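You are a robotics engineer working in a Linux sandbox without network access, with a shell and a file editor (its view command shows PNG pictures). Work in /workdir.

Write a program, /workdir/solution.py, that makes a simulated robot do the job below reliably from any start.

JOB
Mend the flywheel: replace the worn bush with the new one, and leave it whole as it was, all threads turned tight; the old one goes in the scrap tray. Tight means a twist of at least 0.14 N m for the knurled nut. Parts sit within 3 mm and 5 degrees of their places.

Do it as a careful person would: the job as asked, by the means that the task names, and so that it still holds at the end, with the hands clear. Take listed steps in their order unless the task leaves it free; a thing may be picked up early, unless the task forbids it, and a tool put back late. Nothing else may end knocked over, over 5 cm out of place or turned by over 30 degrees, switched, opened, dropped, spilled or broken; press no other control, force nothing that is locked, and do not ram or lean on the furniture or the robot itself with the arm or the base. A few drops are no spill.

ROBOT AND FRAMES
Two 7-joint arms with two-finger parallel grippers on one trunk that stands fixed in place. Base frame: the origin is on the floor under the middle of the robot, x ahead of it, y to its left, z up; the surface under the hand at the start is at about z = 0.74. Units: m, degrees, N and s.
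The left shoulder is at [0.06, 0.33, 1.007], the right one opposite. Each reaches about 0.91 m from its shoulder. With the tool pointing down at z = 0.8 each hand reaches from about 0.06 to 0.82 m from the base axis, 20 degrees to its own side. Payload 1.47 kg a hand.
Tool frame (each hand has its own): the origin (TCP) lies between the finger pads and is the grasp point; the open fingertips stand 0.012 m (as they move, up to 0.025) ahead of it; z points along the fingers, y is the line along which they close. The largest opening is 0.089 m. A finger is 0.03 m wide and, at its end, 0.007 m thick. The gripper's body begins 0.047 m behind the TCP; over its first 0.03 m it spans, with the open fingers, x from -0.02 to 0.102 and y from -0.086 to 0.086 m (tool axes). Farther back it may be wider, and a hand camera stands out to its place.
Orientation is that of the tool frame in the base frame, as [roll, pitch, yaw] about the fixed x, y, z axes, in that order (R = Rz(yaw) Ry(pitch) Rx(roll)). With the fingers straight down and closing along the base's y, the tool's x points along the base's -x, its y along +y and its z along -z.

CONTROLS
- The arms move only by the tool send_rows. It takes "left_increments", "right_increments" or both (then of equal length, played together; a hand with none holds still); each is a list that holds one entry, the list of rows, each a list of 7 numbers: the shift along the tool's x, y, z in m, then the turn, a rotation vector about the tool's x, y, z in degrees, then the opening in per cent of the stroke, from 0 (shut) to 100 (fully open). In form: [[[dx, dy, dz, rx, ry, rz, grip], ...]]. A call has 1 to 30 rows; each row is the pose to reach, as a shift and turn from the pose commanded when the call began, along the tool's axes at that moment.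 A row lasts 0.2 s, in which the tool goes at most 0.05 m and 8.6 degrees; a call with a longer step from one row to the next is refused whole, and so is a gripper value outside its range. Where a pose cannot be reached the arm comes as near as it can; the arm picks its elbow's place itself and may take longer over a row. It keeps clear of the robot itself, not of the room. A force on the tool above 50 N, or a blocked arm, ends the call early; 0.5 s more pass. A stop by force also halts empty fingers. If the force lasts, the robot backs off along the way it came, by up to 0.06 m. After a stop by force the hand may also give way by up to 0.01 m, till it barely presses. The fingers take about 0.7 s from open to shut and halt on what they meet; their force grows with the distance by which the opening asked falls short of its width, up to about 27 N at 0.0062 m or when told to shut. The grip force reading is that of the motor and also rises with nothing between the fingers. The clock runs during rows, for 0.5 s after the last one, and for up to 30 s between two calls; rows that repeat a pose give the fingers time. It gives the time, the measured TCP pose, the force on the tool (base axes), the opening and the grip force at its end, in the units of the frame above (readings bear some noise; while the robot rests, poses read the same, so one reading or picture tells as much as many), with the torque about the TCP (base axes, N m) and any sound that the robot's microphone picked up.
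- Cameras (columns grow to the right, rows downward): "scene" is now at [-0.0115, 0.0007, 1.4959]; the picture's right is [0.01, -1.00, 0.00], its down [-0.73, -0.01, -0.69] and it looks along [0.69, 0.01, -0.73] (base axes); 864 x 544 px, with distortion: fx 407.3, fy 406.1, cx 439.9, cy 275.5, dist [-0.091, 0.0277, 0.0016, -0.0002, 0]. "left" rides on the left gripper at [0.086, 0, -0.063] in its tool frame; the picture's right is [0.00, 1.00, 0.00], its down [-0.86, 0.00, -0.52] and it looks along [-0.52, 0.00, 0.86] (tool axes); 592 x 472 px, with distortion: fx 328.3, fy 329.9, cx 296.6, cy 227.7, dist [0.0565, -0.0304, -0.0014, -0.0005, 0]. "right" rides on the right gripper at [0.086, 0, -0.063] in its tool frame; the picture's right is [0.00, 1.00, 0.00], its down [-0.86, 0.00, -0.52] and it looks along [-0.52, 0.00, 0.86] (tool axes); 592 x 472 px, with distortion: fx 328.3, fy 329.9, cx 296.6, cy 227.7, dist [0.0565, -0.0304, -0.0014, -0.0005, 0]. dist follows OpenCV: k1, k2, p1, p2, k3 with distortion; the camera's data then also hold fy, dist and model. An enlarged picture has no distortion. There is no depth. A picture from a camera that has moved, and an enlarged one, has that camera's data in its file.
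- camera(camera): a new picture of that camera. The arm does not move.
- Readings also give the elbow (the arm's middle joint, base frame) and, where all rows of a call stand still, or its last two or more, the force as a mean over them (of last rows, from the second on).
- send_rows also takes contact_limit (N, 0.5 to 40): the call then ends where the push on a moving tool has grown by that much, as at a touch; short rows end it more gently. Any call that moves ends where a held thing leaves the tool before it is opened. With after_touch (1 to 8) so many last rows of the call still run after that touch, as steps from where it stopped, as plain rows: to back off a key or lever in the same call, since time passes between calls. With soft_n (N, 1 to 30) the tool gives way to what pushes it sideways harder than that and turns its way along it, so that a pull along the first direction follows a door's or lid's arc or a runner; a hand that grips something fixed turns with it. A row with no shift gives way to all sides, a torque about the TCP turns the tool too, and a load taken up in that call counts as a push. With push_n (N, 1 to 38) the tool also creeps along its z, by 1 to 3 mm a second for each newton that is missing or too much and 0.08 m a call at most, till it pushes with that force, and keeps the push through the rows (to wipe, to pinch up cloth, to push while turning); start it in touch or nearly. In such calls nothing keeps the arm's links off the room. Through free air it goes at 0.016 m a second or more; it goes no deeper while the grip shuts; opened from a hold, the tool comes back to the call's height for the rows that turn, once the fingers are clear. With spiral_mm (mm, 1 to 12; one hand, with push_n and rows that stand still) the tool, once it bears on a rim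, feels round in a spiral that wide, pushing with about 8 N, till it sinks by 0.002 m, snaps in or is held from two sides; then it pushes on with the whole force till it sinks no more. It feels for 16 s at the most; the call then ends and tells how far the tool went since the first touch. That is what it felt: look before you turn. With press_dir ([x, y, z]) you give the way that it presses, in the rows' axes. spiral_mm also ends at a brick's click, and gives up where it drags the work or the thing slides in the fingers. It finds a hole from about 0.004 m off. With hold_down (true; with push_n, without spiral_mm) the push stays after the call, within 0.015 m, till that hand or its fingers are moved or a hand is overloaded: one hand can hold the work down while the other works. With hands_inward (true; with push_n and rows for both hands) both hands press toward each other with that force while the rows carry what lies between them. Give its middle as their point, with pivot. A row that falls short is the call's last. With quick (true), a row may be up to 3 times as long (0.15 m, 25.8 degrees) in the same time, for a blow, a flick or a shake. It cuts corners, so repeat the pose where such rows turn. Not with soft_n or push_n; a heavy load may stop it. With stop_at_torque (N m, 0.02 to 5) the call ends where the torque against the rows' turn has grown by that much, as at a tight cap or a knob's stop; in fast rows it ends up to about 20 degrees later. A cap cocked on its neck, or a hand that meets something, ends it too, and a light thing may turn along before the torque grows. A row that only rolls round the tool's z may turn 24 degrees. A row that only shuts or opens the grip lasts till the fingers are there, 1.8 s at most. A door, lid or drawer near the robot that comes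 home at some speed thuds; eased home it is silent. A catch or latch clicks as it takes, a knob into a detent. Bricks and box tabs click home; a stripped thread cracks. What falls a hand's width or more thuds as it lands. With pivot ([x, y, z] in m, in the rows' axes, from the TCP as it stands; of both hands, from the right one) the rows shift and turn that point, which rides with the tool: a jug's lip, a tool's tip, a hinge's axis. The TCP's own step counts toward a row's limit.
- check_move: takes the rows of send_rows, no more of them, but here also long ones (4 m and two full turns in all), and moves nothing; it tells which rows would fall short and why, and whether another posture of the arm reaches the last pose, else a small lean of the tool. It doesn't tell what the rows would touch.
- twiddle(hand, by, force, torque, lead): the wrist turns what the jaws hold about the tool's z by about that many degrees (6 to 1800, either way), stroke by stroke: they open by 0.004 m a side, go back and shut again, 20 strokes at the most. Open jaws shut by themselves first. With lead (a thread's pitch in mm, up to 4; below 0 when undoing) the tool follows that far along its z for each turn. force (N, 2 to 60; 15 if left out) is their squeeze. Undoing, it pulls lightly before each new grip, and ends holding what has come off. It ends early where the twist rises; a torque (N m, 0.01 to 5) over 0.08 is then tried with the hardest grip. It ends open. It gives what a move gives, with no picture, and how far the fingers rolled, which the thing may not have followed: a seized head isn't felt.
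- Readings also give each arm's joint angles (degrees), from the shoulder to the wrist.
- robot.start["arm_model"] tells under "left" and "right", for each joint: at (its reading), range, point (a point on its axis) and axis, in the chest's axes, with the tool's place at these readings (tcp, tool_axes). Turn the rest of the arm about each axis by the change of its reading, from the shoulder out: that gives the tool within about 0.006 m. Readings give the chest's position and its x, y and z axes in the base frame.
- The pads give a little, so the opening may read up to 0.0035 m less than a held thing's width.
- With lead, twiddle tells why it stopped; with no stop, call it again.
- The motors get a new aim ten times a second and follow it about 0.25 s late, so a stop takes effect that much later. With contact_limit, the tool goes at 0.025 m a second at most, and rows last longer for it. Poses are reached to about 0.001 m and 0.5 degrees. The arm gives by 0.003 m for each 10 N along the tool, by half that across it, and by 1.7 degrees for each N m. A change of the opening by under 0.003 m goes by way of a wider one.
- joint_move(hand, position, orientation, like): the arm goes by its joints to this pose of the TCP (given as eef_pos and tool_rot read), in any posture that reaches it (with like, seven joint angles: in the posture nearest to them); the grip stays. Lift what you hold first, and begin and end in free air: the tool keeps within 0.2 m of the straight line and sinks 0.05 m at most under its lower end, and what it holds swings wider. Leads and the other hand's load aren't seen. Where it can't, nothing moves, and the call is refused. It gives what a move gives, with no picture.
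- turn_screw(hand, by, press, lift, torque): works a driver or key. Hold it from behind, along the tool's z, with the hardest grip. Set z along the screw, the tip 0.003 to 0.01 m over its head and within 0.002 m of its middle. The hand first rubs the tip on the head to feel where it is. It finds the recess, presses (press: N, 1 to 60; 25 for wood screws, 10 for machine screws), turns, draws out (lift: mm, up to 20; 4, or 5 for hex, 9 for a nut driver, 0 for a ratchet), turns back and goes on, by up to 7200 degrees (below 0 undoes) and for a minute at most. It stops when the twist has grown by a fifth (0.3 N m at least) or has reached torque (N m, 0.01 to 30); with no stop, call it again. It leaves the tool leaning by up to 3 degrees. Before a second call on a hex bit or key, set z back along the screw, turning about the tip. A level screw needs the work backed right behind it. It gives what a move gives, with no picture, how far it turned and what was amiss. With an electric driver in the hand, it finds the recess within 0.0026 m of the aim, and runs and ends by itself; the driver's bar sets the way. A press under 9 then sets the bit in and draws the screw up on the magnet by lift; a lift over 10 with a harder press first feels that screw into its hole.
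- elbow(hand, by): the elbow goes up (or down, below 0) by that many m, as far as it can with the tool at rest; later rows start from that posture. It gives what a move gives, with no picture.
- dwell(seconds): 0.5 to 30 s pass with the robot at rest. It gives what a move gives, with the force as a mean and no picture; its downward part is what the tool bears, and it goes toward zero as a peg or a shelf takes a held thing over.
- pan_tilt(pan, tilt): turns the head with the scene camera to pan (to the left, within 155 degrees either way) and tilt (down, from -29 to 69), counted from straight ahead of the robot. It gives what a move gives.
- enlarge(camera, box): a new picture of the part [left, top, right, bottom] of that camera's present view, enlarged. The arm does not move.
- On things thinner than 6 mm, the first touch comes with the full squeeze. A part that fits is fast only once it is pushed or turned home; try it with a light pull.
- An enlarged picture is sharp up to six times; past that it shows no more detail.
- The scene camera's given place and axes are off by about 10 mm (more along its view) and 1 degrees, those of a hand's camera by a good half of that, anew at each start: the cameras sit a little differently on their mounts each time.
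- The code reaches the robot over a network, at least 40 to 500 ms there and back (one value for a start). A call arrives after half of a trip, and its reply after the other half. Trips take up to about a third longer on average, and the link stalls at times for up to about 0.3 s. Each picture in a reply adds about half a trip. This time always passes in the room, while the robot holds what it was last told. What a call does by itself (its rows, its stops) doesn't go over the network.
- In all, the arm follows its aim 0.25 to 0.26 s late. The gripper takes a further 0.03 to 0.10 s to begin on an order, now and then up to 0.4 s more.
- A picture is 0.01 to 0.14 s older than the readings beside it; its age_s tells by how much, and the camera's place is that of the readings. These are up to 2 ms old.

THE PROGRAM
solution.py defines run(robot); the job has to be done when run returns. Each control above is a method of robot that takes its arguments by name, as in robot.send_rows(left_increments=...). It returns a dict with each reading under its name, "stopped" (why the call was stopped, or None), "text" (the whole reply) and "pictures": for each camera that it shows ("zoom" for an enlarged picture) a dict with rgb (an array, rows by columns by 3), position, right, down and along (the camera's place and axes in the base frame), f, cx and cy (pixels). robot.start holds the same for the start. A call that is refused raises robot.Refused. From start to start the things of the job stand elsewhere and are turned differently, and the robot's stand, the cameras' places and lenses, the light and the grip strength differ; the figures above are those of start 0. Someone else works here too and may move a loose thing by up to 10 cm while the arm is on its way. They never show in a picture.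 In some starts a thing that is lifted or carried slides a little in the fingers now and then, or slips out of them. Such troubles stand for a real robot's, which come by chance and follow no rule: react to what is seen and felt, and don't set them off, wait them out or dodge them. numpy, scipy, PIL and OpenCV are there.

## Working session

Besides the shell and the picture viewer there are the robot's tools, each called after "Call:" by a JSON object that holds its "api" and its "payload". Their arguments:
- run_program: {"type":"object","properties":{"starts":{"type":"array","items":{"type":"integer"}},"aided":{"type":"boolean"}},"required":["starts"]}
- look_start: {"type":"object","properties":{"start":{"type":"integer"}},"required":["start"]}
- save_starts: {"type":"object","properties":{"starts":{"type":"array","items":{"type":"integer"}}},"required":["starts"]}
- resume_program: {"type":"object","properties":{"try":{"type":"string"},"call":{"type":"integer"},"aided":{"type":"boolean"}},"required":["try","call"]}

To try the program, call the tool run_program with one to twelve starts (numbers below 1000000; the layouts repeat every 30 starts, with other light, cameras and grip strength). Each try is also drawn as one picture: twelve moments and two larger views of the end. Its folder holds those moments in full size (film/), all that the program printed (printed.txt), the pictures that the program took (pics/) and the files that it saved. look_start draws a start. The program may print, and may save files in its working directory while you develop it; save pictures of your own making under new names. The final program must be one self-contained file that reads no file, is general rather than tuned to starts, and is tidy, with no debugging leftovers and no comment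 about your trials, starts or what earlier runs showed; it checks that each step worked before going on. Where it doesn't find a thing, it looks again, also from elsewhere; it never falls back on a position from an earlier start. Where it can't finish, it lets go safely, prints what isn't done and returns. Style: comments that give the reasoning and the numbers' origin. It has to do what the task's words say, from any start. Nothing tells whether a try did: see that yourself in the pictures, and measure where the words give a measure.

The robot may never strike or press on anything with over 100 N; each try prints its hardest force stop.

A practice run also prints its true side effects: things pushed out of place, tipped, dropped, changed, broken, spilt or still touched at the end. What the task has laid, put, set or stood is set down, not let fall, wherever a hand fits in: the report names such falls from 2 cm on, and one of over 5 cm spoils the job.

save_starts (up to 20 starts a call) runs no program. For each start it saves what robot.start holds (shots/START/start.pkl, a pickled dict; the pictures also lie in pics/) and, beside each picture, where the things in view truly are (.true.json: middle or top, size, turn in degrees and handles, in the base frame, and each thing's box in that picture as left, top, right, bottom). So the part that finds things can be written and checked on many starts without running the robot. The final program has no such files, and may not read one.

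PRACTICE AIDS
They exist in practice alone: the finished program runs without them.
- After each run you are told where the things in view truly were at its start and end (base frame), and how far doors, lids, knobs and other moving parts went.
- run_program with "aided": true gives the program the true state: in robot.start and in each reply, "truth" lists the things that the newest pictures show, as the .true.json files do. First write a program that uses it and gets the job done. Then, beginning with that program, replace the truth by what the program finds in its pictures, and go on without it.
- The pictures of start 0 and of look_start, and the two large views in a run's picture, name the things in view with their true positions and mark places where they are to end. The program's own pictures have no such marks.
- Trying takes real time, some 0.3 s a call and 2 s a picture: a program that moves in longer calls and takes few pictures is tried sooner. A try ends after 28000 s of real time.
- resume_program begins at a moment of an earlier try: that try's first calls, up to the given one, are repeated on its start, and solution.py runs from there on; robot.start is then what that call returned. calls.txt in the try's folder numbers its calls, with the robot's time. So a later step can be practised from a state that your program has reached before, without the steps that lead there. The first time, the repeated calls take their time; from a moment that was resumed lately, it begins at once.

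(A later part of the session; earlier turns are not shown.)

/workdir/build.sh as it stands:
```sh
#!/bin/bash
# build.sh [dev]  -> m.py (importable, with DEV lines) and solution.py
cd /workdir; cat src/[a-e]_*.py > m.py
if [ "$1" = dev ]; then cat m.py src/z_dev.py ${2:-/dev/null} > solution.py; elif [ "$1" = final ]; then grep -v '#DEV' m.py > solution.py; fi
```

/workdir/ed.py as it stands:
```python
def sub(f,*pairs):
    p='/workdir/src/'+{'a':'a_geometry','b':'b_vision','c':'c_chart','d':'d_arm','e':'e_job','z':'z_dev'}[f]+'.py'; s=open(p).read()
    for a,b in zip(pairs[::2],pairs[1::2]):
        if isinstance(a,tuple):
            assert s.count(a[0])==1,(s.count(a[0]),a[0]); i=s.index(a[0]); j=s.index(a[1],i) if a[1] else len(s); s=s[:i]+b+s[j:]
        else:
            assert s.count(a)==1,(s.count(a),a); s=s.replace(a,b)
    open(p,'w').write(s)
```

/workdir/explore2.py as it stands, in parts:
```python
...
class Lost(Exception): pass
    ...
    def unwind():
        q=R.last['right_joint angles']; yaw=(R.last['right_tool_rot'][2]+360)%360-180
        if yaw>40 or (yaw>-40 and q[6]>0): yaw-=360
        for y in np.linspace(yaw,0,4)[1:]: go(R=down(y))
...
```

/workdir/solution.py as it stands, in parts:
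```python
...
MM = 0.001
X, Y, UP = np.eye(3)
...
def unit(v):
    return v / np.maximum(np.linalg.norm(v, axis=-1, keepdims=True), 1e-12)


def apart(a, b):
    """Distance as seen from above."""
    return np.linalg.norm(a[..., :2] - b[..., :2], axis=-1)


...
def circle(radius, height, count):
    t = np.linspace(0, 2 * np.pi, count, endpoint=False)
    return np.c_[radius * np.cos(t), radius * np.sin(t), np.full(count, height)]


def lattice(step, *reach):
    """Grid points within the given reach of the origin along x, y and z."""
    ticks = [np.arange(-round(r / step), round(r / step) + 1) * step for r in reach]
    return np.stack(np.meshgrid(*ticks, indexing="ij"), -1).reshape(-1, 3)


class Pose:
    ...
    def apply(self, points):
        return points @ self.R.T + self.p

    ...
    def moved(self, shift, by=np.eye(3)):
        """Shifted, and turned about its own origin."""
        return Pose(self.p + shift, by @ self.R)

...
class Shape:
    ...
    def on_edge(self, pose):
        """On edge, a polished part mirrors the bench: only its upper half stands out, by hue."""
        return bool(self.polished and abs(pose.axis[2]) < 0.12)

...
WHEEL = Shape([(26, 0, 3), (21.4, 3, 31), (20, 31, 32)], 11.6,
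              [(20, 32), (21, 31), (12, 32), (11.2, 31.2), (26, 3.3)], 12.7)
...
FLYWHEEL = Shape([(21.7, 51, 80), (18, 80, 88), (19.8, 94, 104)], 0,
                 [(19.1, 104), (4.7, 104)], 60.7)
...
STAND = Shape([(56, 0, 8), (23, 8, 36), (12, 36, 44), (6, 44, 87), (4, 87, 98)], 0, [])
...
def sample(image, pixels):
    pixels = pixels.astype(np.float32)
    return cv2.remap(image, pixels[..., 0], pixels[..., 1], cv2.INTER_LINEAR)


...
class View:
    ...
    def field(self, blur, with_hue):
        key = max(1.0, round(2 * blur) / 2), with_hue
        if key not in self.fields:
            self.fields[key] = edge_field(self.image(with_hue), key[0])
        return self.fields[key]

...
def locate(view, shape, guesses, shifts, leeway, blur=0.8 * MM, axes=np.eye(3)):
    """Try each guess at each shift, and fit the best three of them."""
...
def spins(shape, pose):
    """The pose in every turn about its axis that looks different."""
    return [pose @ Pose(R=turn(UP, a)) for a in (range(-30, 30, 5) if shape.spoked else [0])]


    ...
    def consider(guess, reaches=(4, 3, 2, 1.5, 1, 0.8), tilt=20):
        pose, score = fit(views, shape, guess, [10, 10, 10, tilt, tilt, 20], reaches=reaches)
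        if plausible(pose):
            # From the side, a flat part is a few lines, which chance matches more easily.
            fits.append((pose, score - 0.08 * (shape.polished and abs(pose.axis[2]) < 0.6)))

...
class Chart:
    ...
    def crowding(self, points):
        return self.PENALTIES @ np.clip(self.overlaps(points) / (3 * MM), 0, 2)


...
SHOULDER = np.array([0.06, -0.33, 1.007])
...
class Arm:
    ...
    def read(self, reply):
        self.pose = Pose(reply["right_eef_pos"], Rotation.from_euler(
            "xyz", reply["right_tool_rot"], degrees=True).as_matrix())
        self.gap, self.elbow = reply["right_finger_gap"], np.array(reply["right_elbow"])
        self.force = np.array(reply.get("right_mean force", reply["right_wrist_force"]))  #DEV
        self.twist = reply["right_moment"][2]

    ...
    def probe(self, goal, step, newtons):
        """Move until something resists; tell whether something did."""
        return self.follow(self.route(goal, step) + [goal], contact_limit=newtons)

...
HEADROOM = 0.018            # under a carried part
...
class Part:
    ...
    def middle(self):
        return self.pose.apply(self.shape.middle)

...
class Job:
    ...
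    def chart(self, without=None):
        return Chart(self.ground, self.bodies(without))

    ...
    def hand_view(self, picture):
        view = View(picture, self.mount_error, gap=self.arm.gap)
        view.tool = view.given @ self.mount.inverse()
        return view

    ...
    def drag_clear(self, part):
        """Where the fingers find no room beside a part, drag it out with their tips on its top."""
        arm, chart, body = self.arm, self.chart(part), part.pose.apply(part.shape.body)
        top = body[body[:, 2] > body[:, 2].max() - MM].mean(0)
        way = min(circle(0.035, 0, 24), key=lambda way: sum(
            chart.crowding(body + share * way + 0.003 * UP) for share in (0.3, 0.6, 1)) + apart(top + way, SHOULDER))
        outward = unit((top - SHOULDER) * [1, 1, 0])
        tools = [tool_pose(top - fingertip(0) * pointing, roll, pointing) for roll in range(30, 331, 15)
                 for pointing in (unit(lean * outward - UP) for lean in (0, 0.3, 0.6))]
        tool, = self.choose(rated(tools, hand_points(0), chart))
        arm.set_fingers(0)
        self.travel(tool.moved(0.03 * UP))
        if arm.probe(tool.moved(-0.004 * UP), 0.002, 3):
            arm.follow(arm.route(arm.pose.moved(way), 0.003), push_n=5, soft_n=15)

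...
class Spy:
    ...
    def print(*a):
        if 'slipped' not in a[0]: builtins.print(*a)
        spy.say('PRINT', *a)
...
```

```bash
cd /workdir && grep -m2 "check_move" runs/045_start401/log.txt | rev | cut -c1-160 | rev; grep -m1 "\[342 " runs/045_start401/log.txt; sed -n '326,332p' runs/045_start401/calls.txt; echo; awk '/^\[283 /,/^\[336 /' runs/045_start419/log.txt | cut -c1-330 | head -24; echo; grep -A4 -hE "option (3[0-9])\." runs/04[345]_*/log.txt | grep -E "option|slipped|down|INJECT|PRINT" | cut -c1-80 | head -90
```

```text
[342 696.3]   !! check_move ['right hand would fall short: row 2, 3 (row 2: joint 6 at its end (1 is at the shoulder); short by 0.011 m and 1.0 degrees; another posture of the arm reaches the last pose)'] [37, 63, -25, 51, -156, -70, 33]
326 674.0 s send_rows
327 674.0 s camera
328 676.5 s elbow
329 677.4 s elbow
330 678.2 s elbow
331 678.3 s check_move
332 679.3 s send_rows

[283 686.1] hunt wheel [ 0.7098 -0.1401  0.8004] tilt 56.8 q 0.59 ERR [-0.2 -0.1 -0.6] true tilt 57
[283 686.1] STEP park wheel
[283 686.1] option 6.0 roll 148 lean 57 spare 0.008
[287 725.3]   !! send_rows ['right hand out of reach, approached as far as the arm can: row 27 (row 27: the arm is stretched; short by 0.004 m and 5.0 degrees)'] [-4, 76, 18, 22, 24, 94, -5]
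[287 725.3] PRINT wheel: the arm fell short
[288 726.7]   !! send_rows ['right hand out of reach, approached as far as the arm can: row 3 (row 3: the arm is stretched; short by 0.008 m and 0.0 degrees)'] [-5, 74, 22, 24, 21, 94, -4]
[297 747.5] hunt wheel [ 0.7095 -0.1402  0.8001] tilt 56.9 q 0.58 ERR [-0.5 -0.2 -0.9] true tilt 57
[297 747.5] STEP park wheel
[297 747.5] option 7.1 roll 178 lean 57 spare 0.008
[301 785.3]   !! send_rows ['right hand out of reach, approached as far as the arm can: row 21 (row 21: the arm is stretched; short by 0.006 m and 4.0 degrees)'] [-13, 79, 34, 28, 17, 95, -15]
[301 785.3] PRINT wheel: the arm fell short
[311 809.8] hunt wheel [ 0.7096 -0.1403  0.7997] tilt 56.6 q 0.59 ERR [-0.4 -0.3 -1.3] true tilt 57
[311 809.8] STEP park wheel
[311 809.8] option 6.1 roll 117 lean 57 spare 0.004
[315 848.2]   !! send_rows ['right hand out of reach, approached as far as the arm can: row 25 (row 25: the arm is stretched; short by 0.003 m and 2.0 degrees)'] [-9, 82, 54, 20, -6, 94, -51]
[315 848.2] PRINT wheel: the arm fell short
[316 850.1]   !! send_rows ['right hand out of reach, approached as far as the arm can: row 6 (row 6: the arm is stretched; short by 0.008 m and 0.0 degrees)'] [-11, 76, 50, 26, -1, 94, -50]
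[324 869.1] hunt wheel [ 0.7096 -0.1401  0.8001] tilt 57.1 q 0.58 ERR [-0.4 -0.1 -0.9] true tilt 57
[324 869.1] STEP park wheel
[324 869.1] option 7.4 roll 240 lean 49 spare 0.027
[329 905.0] confirm wheel [ 0.7099 -0.1388  0.8004] tilt 56.1 q 0.71 ERR [-0.1  1.2 -0.6] true tilt 57
[334 918.9] option 0.7 roll 48 lean 9 spare 0.109
[336 920.8] PRINT INJECT wheel [ 0.707 -0.15   0.92 ] 0

[284 635.2] option 35.0 roll 197 lean 62 spare 0.401
[294 661.5] option 22.3 roll 78 lean 31 spare 0.328
[296 663.5] PRINT INJECT knurled nut [ 0.489 -0.214  0.797] 0
[301 670.5] PRINT knurled nut: it slipped (injected)
[313 700.0] option 34.9 roll 182 lean 61 spare 0.377
[323 726.4] option 22.3 roll 79 lean 31 spare 0.325
[329 743.8] down [ 0.0008 -0.0002 -0.0011] [ 0.9 -0.4  0.1]
[219 467.5] option 31.7 roll 77 lean 3 spare 0.015
[229 499.1] option 20.3 roll 44 lean 2 spare 0.197
[234 521.6] down [ 0.0012 -0.0007 -0.    ] [0.3 0.2 0.8]
[111 256.4] option 38.5 roll 54 lean 13 spare 0.157
[121 297.6] PRINT knurled nut: the fingers closed to 29 mm, not 40
[360 871.0] option 30.9 roll 199 lean 21 spare 0.197
[370 896.7] option 20.8 roll 52 lean 9 spare 0.204
[376 912.4] down [-0.      0.0007 -0.0007] [-0.4 -0.2 -0.4]
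[469 1113.6] option 37.6 roll 186 lean 59 spare 0.266
[480 1138.0] option 22.5 roll 84 lean 33 spare 0.208
[486 1154.1] down [ 0.0008  0.0001 -0.0006] [ 0.5 -1.3  0.4]
[335 756.3] option 34.8 roll 157 lean 60 spare 0.274
[345 780.1] option 22.1 roll 70 lean 28 spare 0.179
[351 796.1] down [ 0.0002  0.0008 -0.0005] [0.6 1.1 0.5]
[423 970.0] option 34.9 roll 176 lean 61 spare 0.232
[436 992.0] option 22.4 roll 90 lean 32 spare 0.133
[442 1006.0] down [ 0.0006 -0.0006 -0.0014] [-0.4 -0.5 -0.6]
[220 469.8] option 37.6 roll 183 lean 57 spare 0.211
[232 489.8] option 6.5 roll 66 lean 19 spare 0.188
[234 495.0] PRINT INJECT worn bush [ 0.56  -0.013  0.829] 0
[239 500.1] PRINT worn bush: it slipped (injected)
[126 258.6] option 35.1 roll 141 lean 61 spare 0.316
[136 292.0] option 22.4 roll 77 lean 31 spare 0.286
[141 305.2] down [-0.0009  0.0009 -0.0014] [0.1 0.  0. ]
[354 741.1] option 34.7 roll 117 lean 61 spare 0.285
[364 760.1] option 22.3 roll 80 lean 30 spare 0.254
[369 773.0] down [-0.0005 -0.     -0.0007] [-0.5  0.7 -0.3]
[112 202.6] option 35.9 roll 149 lean 61 spare 0.291
[122 224.0] option 22.3 roll 80 lean 30 spare 0.189
[128 238.5] down [ 0.0016  0.0007 -0.0003] [ 0.2  0.2 -0.2]
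[105 193.1] option 35.9 roll 207 lean 59 spare 0.375
[115 213.2] option 22.4 roll 87 lean 32 spare 0.286
[121 229.7] down [-0.0001 -0.0007 -0.0012] [-0.2 -0.3  0.1]
[396 828.7] option 35.5 roll 192 lean 61 spare 0.341
[409 854.4] option 22.9 roll 243 lean 31 spare 0.11
[414 868.3] down [ 0.     -0.0004 -0.0003] [ 0.3 -0.8  0.4]
[396 869.2] option 35.9 roll 220 lean 59 spare 0.273
[408 896.3] option 22.3 roll 76 lean 31 spare 0.16
[414 912.2] down [ 0.0004 -0.0005 -0.0006] [0.9 0.4 0.8]
[242 522.0] option 36.6 roll 211 lean 16 spare 0.112
[252 540.6] option 9.5 roll 139 lean 61 spare 0.248
[254 544.4] PRINT INJECT worn bush [ 0.55  -0.065  0.824] 0
[259 549.7] PRINT worn bush: it slipped (injected)
[294 642.2] option 31.5 roll 206 lean 13 spare 0.116
[300 655.8] PRINT worn bush: the fingers met something
[415 953.0] option 32.6 roll 221 lean 13 spare 0.149
[425 971.9] option 9.5 roll 139 lean 61 spare 0.247
[429 982.1] option 9.5 roll 139 lean 61 spare 0.225
[230 470.0] option 33.8 roll 109 lean 5 spare 0.145
[240 487.8] option 24.0 roll 101 lean 2 spare 0.019
[242 494.5] PRINT INJECT worn bush [ 0.671 -0.054  0.826] 0
[247 500.0] PRINT worn bush: it slipped (injected)
[731 1198.8] option 34.8 roll 124 lean 62 spare 0.361
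[741 1217.4] option 22.3 roll 76 lean 30 spare 0.165
[747 1233.7] down [-0.0002  0.0008 -0.0008] [ 1.  -0.1 -0.4]
[449 1037.5] option 34.8 roll 133 lean 62 spare 0.344
[460 1061.4] option 22.4 roll 77 lean 32 spare 0.287
[462 1068.5] PRINT knurled nut: it slipped out of the fingers
[481 1116.4] option 34.8 roll 153 lean 61 spare 0.387
[493 1138.5] option 22.4 roll 78 lean 32 spare 0.282
[495 1145.1] PRINT knurled nut: it slipped out of the fingers
[402 750.2] option 34.7 roll 123 lean 60 spare 0.254
[413 772.9] option 22.4 roll 89 lean 32 spare 0.152
[418 785.9] down [-0.      0.0004 -0.0011] [ 0.6 -0.4 -2. ]
[474 887.5] option 34.9 roll 161 lean 61 spare 0.3
[487 908.3] option 22.4 roll 91 lean 32 spare 0.144
[493 922.4] down [ 0.0002 -0.0003  0.0001] [ 0.2  0.  -0.4]bash: rev: command not found
bash: rev: command not found
```

```bash
cd /workdir && cat > /tmp/e1.py <<'EOF'
from ed import sub
sub('d', '''        self.twist = reply["right_moment"][2]
''', '''        self.twist, self.joints = reply["right_moment"][2], reply["right_joint angles"]
''',
'''    def stand_aside(self):
''', '''    def unwind(self):
        """From a nearly straight wrist the arm can flip into a posture with little reach."""
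        if self.joints[5] < 25:
            self.stand_aside()

    def stand_aside(self):
''')
sub('e', '''            try:
                action(part)
''', '''            try:
                self.arm.unwind()
                action(part)
''')
EOF
PYTHONPATH=. python /tmp/e1.py && ./build.sh final && awk 'length>110{print FILENAME": "FNR": "length": "$0}' solution.py; wc -l solution.py; sed -n 1,215p solution.py
```

```text
solution.py: 358: 114:         field = sample(self.field(0.3 * MM * scale, shape.on_edge(pose)), pixels + steps[:, None, None] * normals)
solution.py: 530: 111:             consider(upright.moved(best.apply(shape.middle) - upright.apply(shape.middle)), (2, 1.2, 0.8), 0.1)
solution.py: 786: 113:             if abs((self.elbow - SHOULDER) @ unit(np.cross(UP, self.pose.apply(-0.247 * UP) - SHOULDER))) < 0.05:
solution.py: 919: 118:         if part is self.wheel and any(apart(other.middle(), part.middle()) < WHEEL.radius + other.shape.radius + 0.005
solution.py: 1023: 113:             guess, _ = locate(view, FLYWHEEL, spins(FLYWHEEL, stand)[4:9], lattice(2.5 * MM, reach, reach, 0.02),
solution.py: 1025: 111:             pose, score = locate(view, FLYWHEEL, [guess], lattice(MM, 0.004, 0.004, 0.006), [9, 9, 9, 1, 1, 2])
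solution.py: 1086: 111:         view = self.hand_view(self.robot.enlarge(camera="right", box=[148, 180, 444, 416])["pictures"]["zoom"])
solution.py: 1114: 111:             borne = height < 0.004 or neighbours.query(body[::3], distance_upper_bound=0.012)[0].min() < np.inf
solution.py: 1251: 111:             if arm.probe(near, 0.004, 8) or (arm.probe(tool, 0.0015, 5) and arm.pose.p[2] > tool.p[2] + 0.002):
solution.py: 1265: 117:             chart.crowding(body + share * way + 0.003 * UP) for share in (0.3, 0.6, 1)) + apart(top + way, SHOULDER))
solution.py: 1280: 112:             height = max(height, self.bench + STAND.height + HEADROOM - pose.apply(part.shape.body)[:, 2].min())
1571 solution.py
"""Replace the flywheel's worn bush, with the right arm.

On the spindle sit, from below: bush, spoked wheel, clutch ring, knurled nut.
The upper three are taken off and parked on bare bench, the worn bush is stood
in the scrap tray, and the stack is built up again on the new bush.

The head camera tells roughly where things are. The hand camera, calibrated on
the flywheel itself, places each part by fitting its outline to the picture's
edges. Heights and the nut's twist are felt. Units: m, degrees, N.
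"""
import contextlib
import functools

import cv2
import numpy as np
from scipy.spatial import KDTree
from scipy.spatial.transform import Rotation

MM = 0.001
X, Y, UP = np.eye(3)


class Setback(Exception):
    """A step did not work, but may after a fresh look."""


class NoRoom(Setback):
    """The hand can't get to a place."""


class GiveUp(Exception):
    """The job cannot be finished."""


# ------------------------------------------------------------------ geometry

def unit(v):
    return v / np.maximum(np.linalg.norm(v, axis=-1, keepdims=True), 1e-12)


def apart(a, b):
    """Distance as seen from above."""
    return np.linalg.norm(a[..., :2] - b[..., :2], axis=-1)


def turn(axis, degrees=1.0):
    return Rotation.from_rotvec(np.radians(degrees) * axis).as_matrix()


def turn_vector(R):
    return np.degrees(Rotation.from_matrix(R).as_rotvec())


def angle(a, b):
    return np.degrees(np.arccos(np.clip(a @ b, -1, 1)))


def swing(a, b):
    """The shortest turn that takes direction a to b."""
    return turn(unit(np.cross(a, b) + 1e-9 * Y), angle(a, b))


def heading(v):
    return np.degrees(np.arctan2(v[1], v[0]))


def circle(radius, height, count):
    t = np.linspace(0, 2 * np.pi, count, endpoint=False)
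    return np.c_[radius * np.cos(t), radius * np.sin(t), np.full(count, height)]


def lattice(step, *reach):
    """Grid points within the given reach of the origin along x, y and z."""
    ticks = [np.arange(-round(r / step), round(r / step) + 1) * step for r in reach]
    return np.stack(np.meshgrid(*ticks, indexing="ij"), -1).reshape(-1, 3)


class Pose:
    """A frame: its origin p, and its axes as the columns of R."""

    def __init__(self, p=(0, 0, 0), R=np.eye(3)):
        self.p, self.R = np.array(p, float), R
        self.axis = R[:, 2]

    def __matmul__(self, other):
        return Pose(self.apply(other.p), self.R @ other.R)

    def apply(self, points):
        return points @ self.R.T + self.p

    def inverse(self):
        return Pose(-self.p @ self.R, self.R.T)

    def moved(self, shift, by=np.eye(3)):
        """Shifted, and turned about its own origin."""
        return Pose(self.p + shift, by @ self.R)

    def at_height(self, z):
        return Pose([*self.p[:2], z], self.R)


def levelled(pose):
    """A part seen within 3 degrees of upright is upright."""
    return pose.moved(0, swing(pose.axis, UP)) if angle(pose.axis, UP) < 3 else pose


def alike(a, b):
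    return apart(a.p, b.p) < 0.015 and np.linalg.norm(turn_vector(a.R @ b.R.T)) < 22


def upright_steps(start, end):
    """Rows of 2 cm at most, straight up or down."""
    rise = end.p[2] - start.p[2]
    return [start.moved(h * UP) for h in np.linspace(0, rise, 2 + int(abs(rise) / 0.02))[1:]]


class Shape:
    """A turned part, in mm, with its foot at the origin and its axis along z.

    tubes: its body, as (radius, from height, to height); bore: the hole's radius;
    edges: the circles that show in a picture, as (radius, height);
    spoked: the height of the wheel's spokes and rim, if it has them;
    polished: whether its faces are mirrors.
    """

    SPOKE = np.array([3.2, 27, 52]) * MM    # own radius; free length from, to
    RIM = np.array([60, 7]) * MM            # radius of its middle line; own radius

    def __init__(self, tubes, bore, edges, spoked=0, polished=False):
        self.tubes, self.edges = np.array(tubes) * MM, np.array(edges) * MM
        self.bore, self.spoked, self.polished = bore * MM, spoked * MM, polished
        self.height = self.tubes[:, 2].max()
        self.radius = self.RIM.sum() if spoked else self.tubes[:, 0].max()
        self.middle = self.height / 2 * UP
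        cells = lattice(2 * MM, self.radius, self.radius, self.height / 2) + self.middle
        self.body = np.vstack([circle(r, h, 48) for r, *ends in self.tubes for h in ends]
                              + [cells[self.contains(cells)]])
        if spoked:
            lengths = np.arange(*self.SPOKE[1:], 2 * MM)[:, None]
            self.body = np.vstack([self.body] + [lengths * way + (self.spoked + self.SPOKE[0]) * UP
                                                 for way in circle(1, 0, 6)])

    def contains(self, points):
        """Which points lie in a tube or the rim, deeper than the edges themselves."""
        r, h = np.hypot(points[..., 0], points[..., 1]), points[..., 2]
        inside = np.zeros(h.shape, bool)
        for radius, low, high in self.tubes:
            inside |= (r >= self.bore) & (r < radius - 0.2 * MM) & (h >= low) & (h <= high)
        if self.spoked:
            inside |= np.hypot(r - self.RIM[0], h - self.spoked) < self.RIM[1] - 0.3 * MM
        return inside

    def on_edge(self, pose):
        """On edge, a polished part mirrors the bench: only its upper half stands out, by hue."""
        return bool(self.polished and abs(pose.axis[2]) < 0.12)

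    def distinct(self, points, pose):
        return (unit(points * [1, 1, 0]) @ pose.R[2] > 0.4) | (not self.on_edge(pose))

    def outline(self, eye, with_rim):
        """Edge points, 2 mm apart, that can be seen from eye, and their tangents."""
        step = 2 * MM
        points = [circle(r, h, max(20, int(2 * np.pi * r / step))) for r, h in self.edges]
        tangents = [unit(np.cross(UP, p)) for p in points]
        rods = [(r, np.arange(low + step / 2, high, step)[:, None] * UP, UP)
                for r, low, high in self.tubes]
        if self.spoked:
            lengths = np.arange(*self.SPOKE[1:], step)[:, None]
            rods += [(self.SPOKE[0], lengths * way + self.spoked * UP, way)
                     for way in circle(1, 0, 6)]
            if with_rim:
                # Only the rim's middle shows: its flanks mirror the bench.
                line = circle(self.RIM[0], self.spoked, 60)
                rods.append((0.7 * self.RIM[1], line, unit(np.cross(UP, line))))
        for radius, line, way in rods:
            # A round rod shows the two lines where the sight grazes it.
            sight = eye - line
            sight -= np.sum(sight * way, 1, keepdims=True) * way
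            k = radius / np.maximum(np.linalg.norm(sight, axis=1, keepdims=True), radius)
            aside = np.sqrt(1 - k * k) * np.cross(way, unit(sight))
            for side in (-1, 1):
                points.append(line + radius * (k * unit(sight) + side * aside))
                tangents.append(np.broadcast_to(side * way, line.shape))
        points, tangents = np.vstack(points), np.vstack(tangents)
        # A point is hidden where its line of sight passes through the body.
        ray = points + np.geomspace(1.5 * MM, 0.07, 28)[:, None, None] * unit(eye - points)
        seen = ~self.contains(ray).any(0)
        return points[seen], tangents[seen]


# Sizes as measured on the parts; a chamfer makes a face smaller than its tube.
NUT = Shape([(9, 0, 6), (19.8, 6, 16)], 4.8,
            [(19, 16), (19.7, 15.3), (5, 16), (19.6, 6.8), (8.7, 0), (5, 0)], polished=True)
RING = Shape([(18, 0, 8)], 7.2,
             [(17.4, 8), (17.9, 7.5), (7.45, 8), (17.9, 0.5), (7, 0.5)], polished=True)
BUSH = Shape([(17.5, 0, 4), (10.9, 4, 35)], 7.2,
             [(17.5, 0), (17.5, 4), (9.65, 35), (7.5, 35), (7.5, 0)])
WHEEL = Shape([(26, 0, 3), (21.4, 3, 31), (20, 31, 32)], 11.6,
              [(20, 32), (21, 31), (12, 32), (11.2, 31.2), (26, 3.3)], 12.7)
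# The whole flywheel, from the bench up: hub, ring and nut.
FLYWHEEL = Shape([(21.7, 51, 80), (18, 80, 88), (19.8, 94, 104)], 0,
                 [(19.1, 104), (4.7, 104)], 60.7)
# The bare stand: base plate (a square, taken as round), cone, collar, spindle, M8 tip.
STAND = Shape([(56, 0, 8), (23, 8, 36), (12, 36, 44), (6, 44, 87), (4, 87, 98)], 0, [])
TRAY = np.array([0.11, 0.085, 0.022])
TRAY_FLOOR = 0.004


def tray_body():
    points = lattice(2 * MM, *TRAY[:2] / 2, 0)
    wall = np.any(np.abs(points[:, :2]) > TRAY[:2] / 2 - 4 * MM, 1)
    return np.vstack([points + TRAY_FLOOR * UP, points[wall] + TRAY[2] * UP])


# -------------------------------------------------------------------- vision
```

```bash
cd /workdir && sed -n 215,640p solution.py
```

```text
# -------------------------------------------------------------------- vision

def fingertip(gap):
    """How far the fingertips stand ahead of the TCP; they swing on an arc."""
    return np.interp(gap / MM, [20, 36, 44, 55, 70, 89], [25, 24.4, 23.8, 21.9, 18.7, 12.4]) * MM


def sample(image, pixels):
    pixels = pixels.astype(np.float32)
    return cv2.remap(image, pixels[..., 0], pixels[..., 1], cv2.INTER_LINEAR)


def edge_field(rgb, blur):
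    """Per pixel, an edge's energy times cos and sin of twice its angle, and the energy.

    Shiny parts may be lighter or darker than what is behind them, so only an
    edge's direction counts, not its sign. The root evens out the grain.
    """
    image = cv2.GaussianBlur(np.sqrt(rgb.astype(np.float32) + 4), (0, 0), blur)
    gx, gy = (cv2.Sobel(image, -1, *way) * (blur / 8) for way in ((1, 0), (0, 1)))
    return np.dstack([(gx * gx - gy * gy).sum(2), (2 * gx * gy).sum(2), (gx * gx + gy * gy).sum(2)])


GRAIN = 0.25 ** 2       # edges of less energy than this are the camera's grain


def doubled(normals):
    nx, ny = normals.T
    return np.c_[nx * nx - ny * ny, 2 * nx * ny]


def agreement(field, normals):
    """1 on a clear edge with the expected normal, 0 on none, -1 on one across it."""
    return np.sum(field[..., :2] * doubled(normals), -1) / (field[..., 2] + GRAIN)


class View:
    """A picture with its camera and, for the hand camera, the fingers in front of it."""

    def __init__(self, picture, mount_error=Pose(), tool=None, gap=None):
        self.rgb, self.tool, self.gap = picture["rgb"], tool, gap
        axes = np.column_stack([picture[k] for k in ("right", "down", "along")])
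        self.given = Pose(picture["position"], axes)
        self.camera = self.given @ mount_error
        self.focal = np.array([picture["f"], picture.get("fy", picture["f"])])
        self.centre = np.array([picture["cx"], picture["cy"]])
        self.distortion = picture.get("dist", np.zeros(5))
        self.size = np.array(self.rgb.shape[1::-1])
        self.fields = {}

    def colours(self):
        """Masks of the bench's green, the tray's red and the new bush's brass.

        They go by the logs of red and of blue over green, which shadows leave alone.
        The bench is the least red thing in view and even to 0.01; the leaflet, which
        comes next, is 0.2 off. The tray's red is near 1, the brass's blue near -1.
        """
        logs = np.log(cv2.GaussianBlur(self.rgb.astype(np.float32), (0, 0), 1.2) + 8)
        red, blue = logs[..., 0] - logs[..., 1], logs[..., 2] - logs[..., 1]
        bench = red < np.percentile(red, 30)
        masks = {"green": np.hypot(red - np.median(red[bench]), blue - np.median(blue[bench])) < 0.09,
                 "red": (red > 0.55) & (blue > -0.4),
                 "brass": (blue < -0.6) & (red < 0.5)}
        return {name: mask.astype(np.float32) for name, mask in masks.items()}

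    def shows(self, colour, points):
        """Which of the points, a list or a grid of them, are seen in that colour."""
        shown = sample(self.colours[colour], self.project(points)).reshape(points.shape[:-1])
        return (shown > 0.5) & self.sees(points)

    def project(self, points):
        q = self.camera.inverse().apply(points)
        depth = np.maximum(q[..., 2], MM)
        x, y = q[..., 0] / depth, q[..., 1] / depth
        k1, k2, p1, p2, _ = self.distortion
        r2 = np.minimum(x * x + y * y, 2)
        radial = 1 + k1 * r2 + k2 * r2 * r2
        return self.centre + self.focal * np.stack(
            [x * radial + 2 * p1 * x * y + p2 * (r2 + 2 * x * x),
             y * radial + 2 * p2 * x * y + p1 * (r2 + 2 * y * y)], -1)

    def scale(self, point):
        """Pixels per metre at that point."""
        return self.focal[0] / max((point - self.camera.p) @ self.camera.axis, 0.05)

    def sees(self, points):
        pixels = self.project(points)
        seen = np.all((pixels > 2) & (pixels < self.size - 3), -1)
        if self.tool is not None:
            # Each finger hides what lies behind two boxes: its pad and its knuckle.
            start = self.tool.inverse().apply(points)
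            sight = self.tool.inverse().apply(self.camera.p) - start + 1e-9
            face, tip = self.gap / 2, fingertip(self.gap)
            boxes = np.array([[[-0.016, face - 0.3 * MM, -0.1], [0.016, face + 0.009, tip + MM]],
                              [[-0.017, face + MM, -0.1], [0.017, face + 0.03, tip - 0.035]]])
            for corners in (*boxes, *(boxes * [1, -1, 1])):
                a, b = ((corner - start) / sight for corner in corners)
                seen &= np.maximum(np.minimum(a, b).max(-1), 0) > np.maximum(a, b).min(-1)
        return seen

    def image(self, with_hue):
        """The picture; for faint edges also its share of red, in which light and shade don't show."""
        if not with_hue:
            return self.rgb
        red, green, _ = cv2.split(self.rgb.astype(np.float32) + 8)
        return np.dstack([self.rgb, 300 * np.minimum(red / green, 1.1) ** 4])

    def field(self, blur, with_hue):
        key = max(1.0, round(2 * blur) / 2), with_hue
        if key not in self.fields:
            self.fields[key] = edge_field(self.image(with_hue), key[0])
        return self.fields[key]

    def outline(self, shape, pose, with_rim=True):
        """The shape's edge points in view, and their normals in the picture."""
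        points, tangents = shape.outline(pose.inverse().apply(self.camera.p), with_rim)
        seen = self.sees(pose.apply(points)) & shape.distinct(points, pose)
        points, ahead = pose.apply(points[seen]), pose.apply((points + 0.1 * MM * tangents)[seen])
        return points, unit(self.project(ahead) - self.project(points))[:, ::-1] * [1, -1]

    def scores(self, shape, pose, shifts=np.zeros((1, 3)), blur=0.6 * MM):
        """For each shift, about the share of the outline that lies on edges."""
        points, normals = self.outline(shape, pose)
        if len(points) < 20:
            return np.zeros(len(shifts))
        field = self.field(blur * self.scale(pose.p), shape.on_edge(pose))
        # A hundred shifts at a time, to spare the memory.
        return np.concatenate([agreement(sample(field, self.project(points + some[:, None])), normals).mean(1)
                               for some in np.array_split(shifts, 1 + len(shifts) // 100)])

    def match(self, shape, pose, reach):
        """Pair each outline point with the best edge within reach along its normal.

        Gives the points, and a function that tells for such points how far off
        their edges they are, in weighted pixels. The wheel's rim is too vague for this.
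        """
        points, normals = self.outline(shape, pose, with_rim=False)
        if not len(points):
            return points, lambda moved: np.zeros(0)
        scale, pixels = self.scale(points.mean(0)), self.project(points)
        span = max(2.0, reach * scale)
        steps = np.linspace(-span, span, 21)
        field = sample(self.field(0.3 * MM * scale, shape.on_edge(pose)), pixels + steps[:, None, None] * normals)
        slope = np.sqrt(np.maximum(field[..., 2] + np.sum(field[..., :2] * doubled(normals), -1), 0))
        before, here, after = slope[:-2], slope[1:-1], slope[2:]
        trust = (((here > before) & (here >= after)) * np.exp(-(steps[1:-1, None] / span) ** 2)
                 * np.maximum(agreement(field, normals)[1:-1], 0))
        best = (trust * np.sqrt(here)).argmax(0), np.arange(len(points))
        # A parabola through the three samples puts the edge between them.
        between = (before - after)[best] / np.minimum(2 * (before - 2 * here + after)[best], -1e-9)
        found = pixels + (steps[best[0] + 1] + np.clip(between, -1, 1) * span / 10)[:, None] * normals
        weight = np.sqrt(trust[best]) / max(1.0, 0.3 * MM * scale)
        return points, lambda moved: np.sum((self.project(moved) - found) * normals, 1) * weight


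def settle(misfit, x, leeway, tolerance=0.5):
    """One Gauss-Newton step on misfit(x), with x expected within its leeway of zero.

    Misfits over the tolerance count less and less: they are glints and shadows.
    """
    r = misfit(x)
    J = np.column_stack([(misfit(x + 0.05 * e) - r) / 0.05 for e in np.eye(len(x))])
    pull, step = np.asarray(leeway, float) ** -2, np.zeros(len(x))
    for _ in range(10):
        weighted = J.T / (tolerance ** 2 + (r + J @ step) ** 2)
        step = -np.linalg.solve(weighted @ J + np.diag(pull), weighted @ r + pull * x)
    return x + step


def fit(views, shape, guess, leeway, axes=np.eye(3), reaches=(2, 1.2, 0.8)):
    """Draw a pose onto the edges, and give it with its score.

    leeway: how far it may shift (mm) along and turn (degrees) about the axes.
    """
    def pose_at(x):
        return guess.moved(axes @ x[:3] * MM, turn(axes @ x[3:]))

    def misfit(x):
        change = pose_at(x) @ undo
        return np.concatenate([off(change.apply(points)) for points, off in pairs])

    x = np.zeros(6)
    for reach in reaches:
        pairs = [view.match(shape, pose_at(x), reach * MM) for view in views]
        undo = pose_at(x).inverse()
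        x = settle(misfit, x, leeway)
    return pose_at(x), np.mean([view.scores(shape, pose_at(x))[0] for view in views])


def best_of(results):
    return max(results, key=lambda result: result[1])


def locate(view, shape, guesses, shifts, leeway, blur=0.8 * MM, axes=np.eye(3)):
    """Try each guess at each shift, and fit the best three of them."""
    tried = []
    for guess in guesses:
        scores = view.scores(shape, guess, shifts, blur)
        tried.append((guess.moved(shifts[scores.argmax()]), scores.max()))
    tried.sort(key=lambda result: -result[1])
    return best_of(fit([view], shape, guess, leeway, axes) for guess, _ in tried[:3])


def spins(shape, pose):
    """The pose in every turn about its axis that looks different."""
    return [pose @ Pose(R=turn(UP, a)) for a in (range(-30, 30, 5) if shape.spoked else [0])]


def calibrate(views, seen_at, bench):
    """Find the hand camera's mount error and the flywheel's pose, so that all views agree.

    seen_at: where each view by itself shows the flywheel. The unknowns are the
    mount's shift (mm) and turn, the spindle's x and y, and the spokes' heading.
    """
    first = Pose([*seen_at[-1].p[:2], bench], turn(UP, heading(seen_at[-1].R[:, 0])))

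    def unpack(x):
        return Pose(x[:3] * MM, turn(x[3:6])), first.moved(np.r_[x[6:8], 0] * MM, turn(UP, x[8]))

    def misfit(x):
        mount_error, flywheel = unpack(x)
        offs = []
        for view, pose, (points, off) in zip(views, seen_at, pairs):
            view.camera = view.given @ mount_error
            offs.append(off((flywheel @ pose.inverse()).apply(points)))
        return np.concatenate(offs)

    x = np.zeros(9)
    for _ in range(3):
        pairs = [view.match(FLYWHEEL, pose, MM) for view, pose in zip(views, seen_at)]
        for tolerance in (5, 0.5):
            x = settle(misfit, x, [20] * 3 + [2] * 3 + [30, 30, 10], tolerance)
        misfit(x)
        seen_at = [unpack(x)[1]] * len(views)
    return unpack(x)


def attitudes(shape):
    """The ways that a part may lie, in groups, so that the odd ones can't crowd out the plain."""
    # Axis directions about 14 degrees apart, on a sunflower spiral.
    ways = [Pose(R=turn(UP, 137.5 * k) @ turn(Y, np.degrees(np.arccos(1 - k / 100)))) for k in range(201)]
    ways = [spin for way in ways for spin in spins(shape, way)[::2]]
    level = [way for way in ways if abs(way.axis[2]) > 0.85]
    # A wheel can lean on the stand, but not stay on its rim.
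    aslant = [way for way in ways
              if (0.35 if shape.spoked else -0.85) <= way.axis[2] <= 0.85 and not shape.on_edge(way)]
    on_edge = [Pose(R=turn(UP, a) @ turn(Y, 90)) for a in range(0, 360, 6)]
    return [level, aslant] + [on_edge] * shape.polished


def hunches(view, shape, around, ways):
    """Poses that would explain the edges within 0.12 m of a point, with their lines of sight.

    The picture is redrawn true to scale on planes across the line of sight, and
    the outline for each of the ways to lie is slid over them.
    """
    cell, eye = 1.25 * MM, view.camera.p
    distance = np.linalg.norm(around - eye)
    facing = swing(UP, unit(around - eye))
    half = int(np.hypot(shape.radius, shape.height / 2) * 1.15 / cell)
    side = 2 * (96 + half) + 1
    grid = lattice(cell, side // 2 * cell, side // 2 * cell, 0).reshape(side, side, 3)
    image, planes = cv2.blur(view.image(shape.on_edge(ways[0])), (3, 3)), []
    for share in (0.85, 0.95, 1.05, 1.17):
        points = Pose(eye + share * (around - eye), facing).apply(grid)
        field, seen = edge_field(sample(image, view.project(points)), 1.0), view.sees(points)[..., None]
        planes.append((points[half:, half:], field[..., :2] / (field[..., 2:] + GRAIN) * seen))
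    found = []
    for way in ways:
        centred = way.moved(-way.R @ shape.middle)
        local = Pose(R=facing.T) @ centred
        points, tangents = shape.outline(local.inverse().apply(-distance * UP), True)
        points, tangents = (each[shape.distinct(points, way)] for each in (points, tangents))
        at, ahead = (q[:, :2] * distance / (distance + q[:, 2:])
                     for q in (local.apply(points), local.apply(points + MM * tangents)))
        template = np.zeros((2 * half + 1, 2 * half + 1, 2), np.float32)
        np.add.at(template, tuple(np.clip(np.round(at / cell), -half, half).astype(int).T + half),
                  doubled(unit(ahead - at) * [1, -1]) / len(at))
        for places, field in planes:
            _, score, _, (column, row) = cv2.minMaxLoc(cv2.matchTemplate(field, template, cv2.TM_CCORR))
            found.append((centred.moved(places[row, column]), score))
    # Only the best few at any one place, so that a look-alike can't crowd out the rest.
    kept = []
    for pose, _ in sorted(found, key=lambda result: -result[1]):
        sight = unit(pose.apply(shape.middle) - eye)
        if len(kept) < 40 and sum(angle(sight, other) < 3 for _, other in kept) < 8:
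            kept.append((pose, sight))
    return kept


def hunt(views, shape, around, plausible):
    """The pose, lying any way, that all views bear out best, and its score."""
    def consider(guess, reaches=(4, 3, 2, 1.5, 1, 0.8), tilt=20):
        pose, score = fit(views, shape, guess, [10, 10, 10, tilt, tilt, 20], reaches=reaches)
        if plausible(pose):
            # From the side, a flat part is a few lines, which chance matches more easily.
            fits.append((pose, score - 0.08 * (shape.polished and abs(pose.axis[2]) < 0.6)))

    fits = [(None, 0)]
    for ways in attitudes(shape):
        tried = []
        for view in views:
            for pose, sight in hunches(view, shape, around, ways):
                shifts = np.arange(-0.03, 0.03, 1.5 * MM)[:, None] * sight
                scores = sum(other.scores(shape, pose, shifts, 1.2 * MM) for other in views)
                tried.append((pose.moved(shifts[scores.argmax()]), scores.max()))
        guesses = [pose for pose, _ in sorted(tried, key=lambda result: -result[1]) if plausible(pose)][:12]
        # On edge, the nut's band looks the same whichever side the collar is on.
        reverse = Pose(shape.tubes[-1, 1:].sum() * UP, turn(X, 180))
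        for guess in guesses + [pose @ reverse for pose in guesses if shape.on_edge(pose)][:3]:
            consider(guess)
        best, _ = best_of(fits)
        if best and angle(best.axis, UP) < 15:      # then it is most likely upright
            upright = best.moved(0, swing(best.axis, UP))
            consider(upright.moved(best.apply(shape.middle) - upright.apply(shape.middle)), (2, 1.2, 0.8), 0.1)
        if best_of(fits)[1] > 0.65:                 # beyond doubt
            break
    return best_of(fits)


def find_tray(view, around, reach):
    """The tray's pose, or None: its rectangle laid over the most red and the least green."""
    cell, half = 2.5 * MM, 30
    side = 2 * round(reach / cell) + 1
    # At half its height the near wall's foot and the far wall's rim stand out alike.
    grid = (around + lattice(cell, reach, reach, 0)).reshape(side, side, 3)
    red, green = (view.shows(colour, grid + TRAY[2] / 2 * UP) for colour in ("red", "green"))
    votes = red.astype(np.float32) - green
    patch = lattice(cell, half * cell, half * cell, 0).reshape(2 * half + 1, -1, 3)
    found = []
    for yaw in range(0, 180, 5):
        inside = np.all(np.abs(patch @ turn(UP, yaw)) <= TRAY / 2 + 3 * MM, -1)
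        _, share, _, (column, row) = cv2.minMaxLoc(cv2.filter2D(votes, -1, inside / inside.sum()))
        found.append((Pose(grid[row, column], turn(UP, yaw)), share))
    pose, share = best_of(found)
    return pose if share > 0.25 else None


# ---------------------------------------------------------- room for the hand

class Chart:
    """How high things stand on the bench, cell by cell."""

    CELL = 2.5 * MM
    GRID = (lattice(CELL, 0.5, 0.65, 0) + [0.6, -0.1, 0]).reshape(401, 521, 3)
    MARGINS = np.array([0, 5, 12.5, 25]) * MM
    PENALTIES = np.array([30, 5, 1.5, 0.5])     # for coming within each margin of a thing

    def __init__(self, ground, bodies):
        heights = ground.astype(np.float32)
        for body in bodies:
            np.maximum.at(heights, self.cells(body), body[:, 2])
        self.layers = np.array([self.widened(heights, margin) for margin in self.MARGINS])

    @classmethod
    def cells(cls, points):
        index = np.round((points - cls.GRID[0, 0])[..., :2] / cls.CELL).astype(int)
        return tuple(np.moveaxis(np.clip(index, 0, np.array(cls.GRID.shape[:2]) - 1), -1, 0))

    @classmethod
    def widened(cls, heights, margin):
        size = 2 * round(margin / cls.CELL) + 1
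        return cv2.dilate(heights, cv2.getStructuringElement(cv2.MORPH_ELLIPSE, (size, size)))

    @classmethod
    def depth_in(cls, mask):
        """For each cell, how far it is to the mask's border."""
        return cv2.distanceTransform(mask.astype(np.uint8), cv2.DIST_L2, 5) * cls.CELL

    def overlaps(self, points):
        """For each margin, how far the points would have to rise to be clear."""
        return np.max(self.layers[(slice(None), *self.cells(points))] - points[:, 2], 1)

    def crowding(self, points):
        return self.PENALTIES @ np.clip(self.overlaps(points) / (3 * MM), 0, 2)


def clutter_heights(view, bench, known):
    """Chart heights of whatever the head camera shows, but bench and the known points.

    A thing is no higher than where green shows behind it. That leaves the
    leaflets unbounded; they lean back, rising by 2 in 1 from their foot.
    """
    explained = np.zeros(view.rgb.shape[:2], np.float32)
    columns, rows = view.project(known[view.sees(known)]).astype(int).T
    explained[rows, columns] = 1
    size = 2 * int(0.01 * view.scale(known[0])) + 1
    bare = np.maximum(view.colours["green"], cv2.dilate(explained, np.ones((size, size))))
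    bare = cv2.morphologyEx(bare, cv2.MORPH_CLOSE, np.ones((5, 5)))
    covered = np.logical_and.accumulate(
        [sample(bare, view.project(Chart.GRID + (bench + h) * UP)) < 0.5
         for h in np.arange(0, 0.28, 0.02)])
    heights = np.minimum(0.02 * covered.sum(0), 0.04 + 2 * Chart.depth_in(covered[0]))
    # What is out of view is no place to park on, but no wall either.
    return bench + np.where(view.sees(Chart.GRID + bench * UP), heights, 0.02)


@functools.lru_cache
def hand_points(gap):
    """The hand's outside in the tool frame, at most 1 cm apart."""
    def box(*spans):
        ticks = [np.linspace(a, b, 2 + int((b - a) / 0.01)) for a, b in spans]
        points = np.stack(np.meshgrid(*ticks), -1).reshape(-1, 3)
        return points[np.any(points == np.array(spans)[:, 1], 1) | (points[:, 0] == spans[0][0])]

    face, tip = gap / 2, fingertip(gap)
    half = np.vstack([
        box((-0.015, 0.015), (face, face + 0.008), (tip - 0.02, tip)),              # pad
        box((-0.015, 0.015), (face, face + 0.014), (tip - 0.035, tip - 0.02)),
        box((-0.012, 0.012), (face, face + 0.028), (-0.047, tip - 0.035)),          # knuckle
        box((-0.008, 0.008), (face, 0.055 + 0.5 * face), (-0.047, -0.028)),
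        box((-0.02, 0.02), (0, 0.066 + 0.45 * face), (-0.09, -0.047)),              # body
        box((0.02, 0.105), (0, 0.018), (-0.09, -0.047)),                            # camera
        box((-0.05, 0.045), (0, 0.055), (-0.13, -0.08))])                           # wrist
    return np.vstack([half, half * [1, -1, 1]])


# ----------------------------------------------------------------------- arm

SHOULDER = np.array([0.06, -0.33, 1.007])
# The wrist's roll: 0 with the camera toward the shoulder, growing clockwise as
# seen from above. The last joint's stops lie 5 degrees either side of 0.
ROLL_FROM, ROLL_TO = 25, 335
LOSS = "left the tool"      # a stop that doesn't matter while the fingers hold no part
```

```bash
cd /workdir && cat > /tmp/e1.py <<'EOF'
from ed import sub
sub('b', '''        field = sample(self.field(0.3 * MM * scale, shape.on_edge(pose)), pixels + steps[:, None, None] * normals)
''', '''        field = sample(self.field(0.3 * MM * scale, shape.on_edge(pose)),
                       pixels + steps[:, None, None] * normals)
''',
'''            consider(upright.moved(best.apply(shape.middle) - upright.apply(shape.middle)), (2, 1.2, 0.8), 0.1)
''', '''            upright = upright.moved(best.apply(shape.middle) - upright.apply(shape.middle))
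            consider(upright, (2, 1.2, 0.8), 0.1)
''')
sub('d', '''            if abs((self.elbow - SHOULDER) @ unit(np.cross(UP, self.pose.apply(-0.247 * UP) - SHOULDER))) < 0.05:
''', '''            aside = unit(np.cross(UP, self.pose.apply(-0.247 * UP) - SHOULDER))
            if abs((self.elbow - SHOULDER) @ aside) < 0.05:
''')
sub('e', '''        if part is self.wheel and any(apart(other.middle(), part.middle()) < WHEEL.radius + other.shape.radius + 0.005
                                      for other in self.parts if other is not part and not other.lost):
            return True
''', '''        gaps = [apart(other.middle(), part.middle()) - other.shape.radius - part.shape.radius
                for other in self.parts if other is not part and not other.lost]
        if part is self.wheel and any(gap < 0.005 for gap in gaps):
            return True
''',
'''            guess, _ = locate(view, FLYWHEEL, spins(FLYWHEEL, stand)[4:9], lattice(2.5 * MM, reach, reach, 0.02),
                              [9, 9, 9, 0.05, 0.05, 9], 1.5 * MM)
            pose, score = locate(view, FLYWHEEL, [guess], lattice(MM, 0.004, 0.004, 0.006), [9, 9, 9, 1, 1, 2])
''', '''            guess, _ = locate(view, FLYWHEEL, spins(FLYWHEEL, stand)[4:9],
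                              lattice(2.5 * MM, reach, reach, 0.02), [9, 9, 9, 0.05, 0.05, 9], 1.5 * MM)
            pose, score = locate(view, FLYWHEEL, [guess],
                                 lattice(MM, 0.004, 0.004, 0.006), [9, 9, 9, 1, 1, 2])
''',
'''        view = self.hand_view(self.robot.enlarge(camera="right", box=[148, 180, 444, 416])["pictures"]["zoom"])
''', '''        between_pads = [148, 180, 444, 416]
        view = self.hand_view(self.robot.enlarge(camera="right", box=between_pads)["pictures"]["zoom"])
''',
'''            borne = height < 0.004 or neighbours.query(body[::3], distance_upper_bound=0.012)[0].min() < np.inf
''', '''            borne = (height < 0.004
                     or neighbours.query(body[::3], distance_upper_bound=0.012)[0].min() < np.inf)
''',
'''            if arm.probe(near, 0.004, 8) or (arm.probe(tool, 0.0015, 5) and arm.pose.p[2] > tool.p[2] + 0.002):
''', '''            if (arm.probe(near, 0.004, 8)
                    or (arm.probe(tool, 0.0015, 5) and arm.pose.p[2] > tool.p[2] + 0.002)):
''',
'''        way = min(circle(0.035, 0, 24), key=lambda way: sum(
            chart.crowding(body + share * way + 0.003 * UP) for share in (0.3, 0.6, 1)) + apart(top + way, SHOULDER))
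''', '''        way = min(circle(0.035, 0, 24), key=lambda way: apart(top + way, SHOULDER) + sum(
            chart.crowding(body + share * way + 0.003 * UP) for share in (0.3, 0.6, 1)))
''',
'''            height = max(height, self.bench + STAND.height + HEADROOM - pose.apply(part.shape.body)[:, 2].min())
''', '''            foot = pose.apply(part.shape.body)[:, 2].min()
            height = max(height, self.bench + STAND.height + HEADROOM - foot)
''')
EOF
PYTHONPATH=. python /tmp/e1.py && ./build.sh final && awk 'length>110{print FILENAME": "FNR": "length": "$0}' solution.py; python -c "
import ast,sys; ast.parse(open('solution.py').read()); print('ok')"; python -m pyflakes solution.py 2>&1 | head; grep -nE "note\(|truth|open\(|DEV|pickle" solution.py; cp solution.py final_046.py
```

```text
ok
python3.13: No module named pyflakes
```

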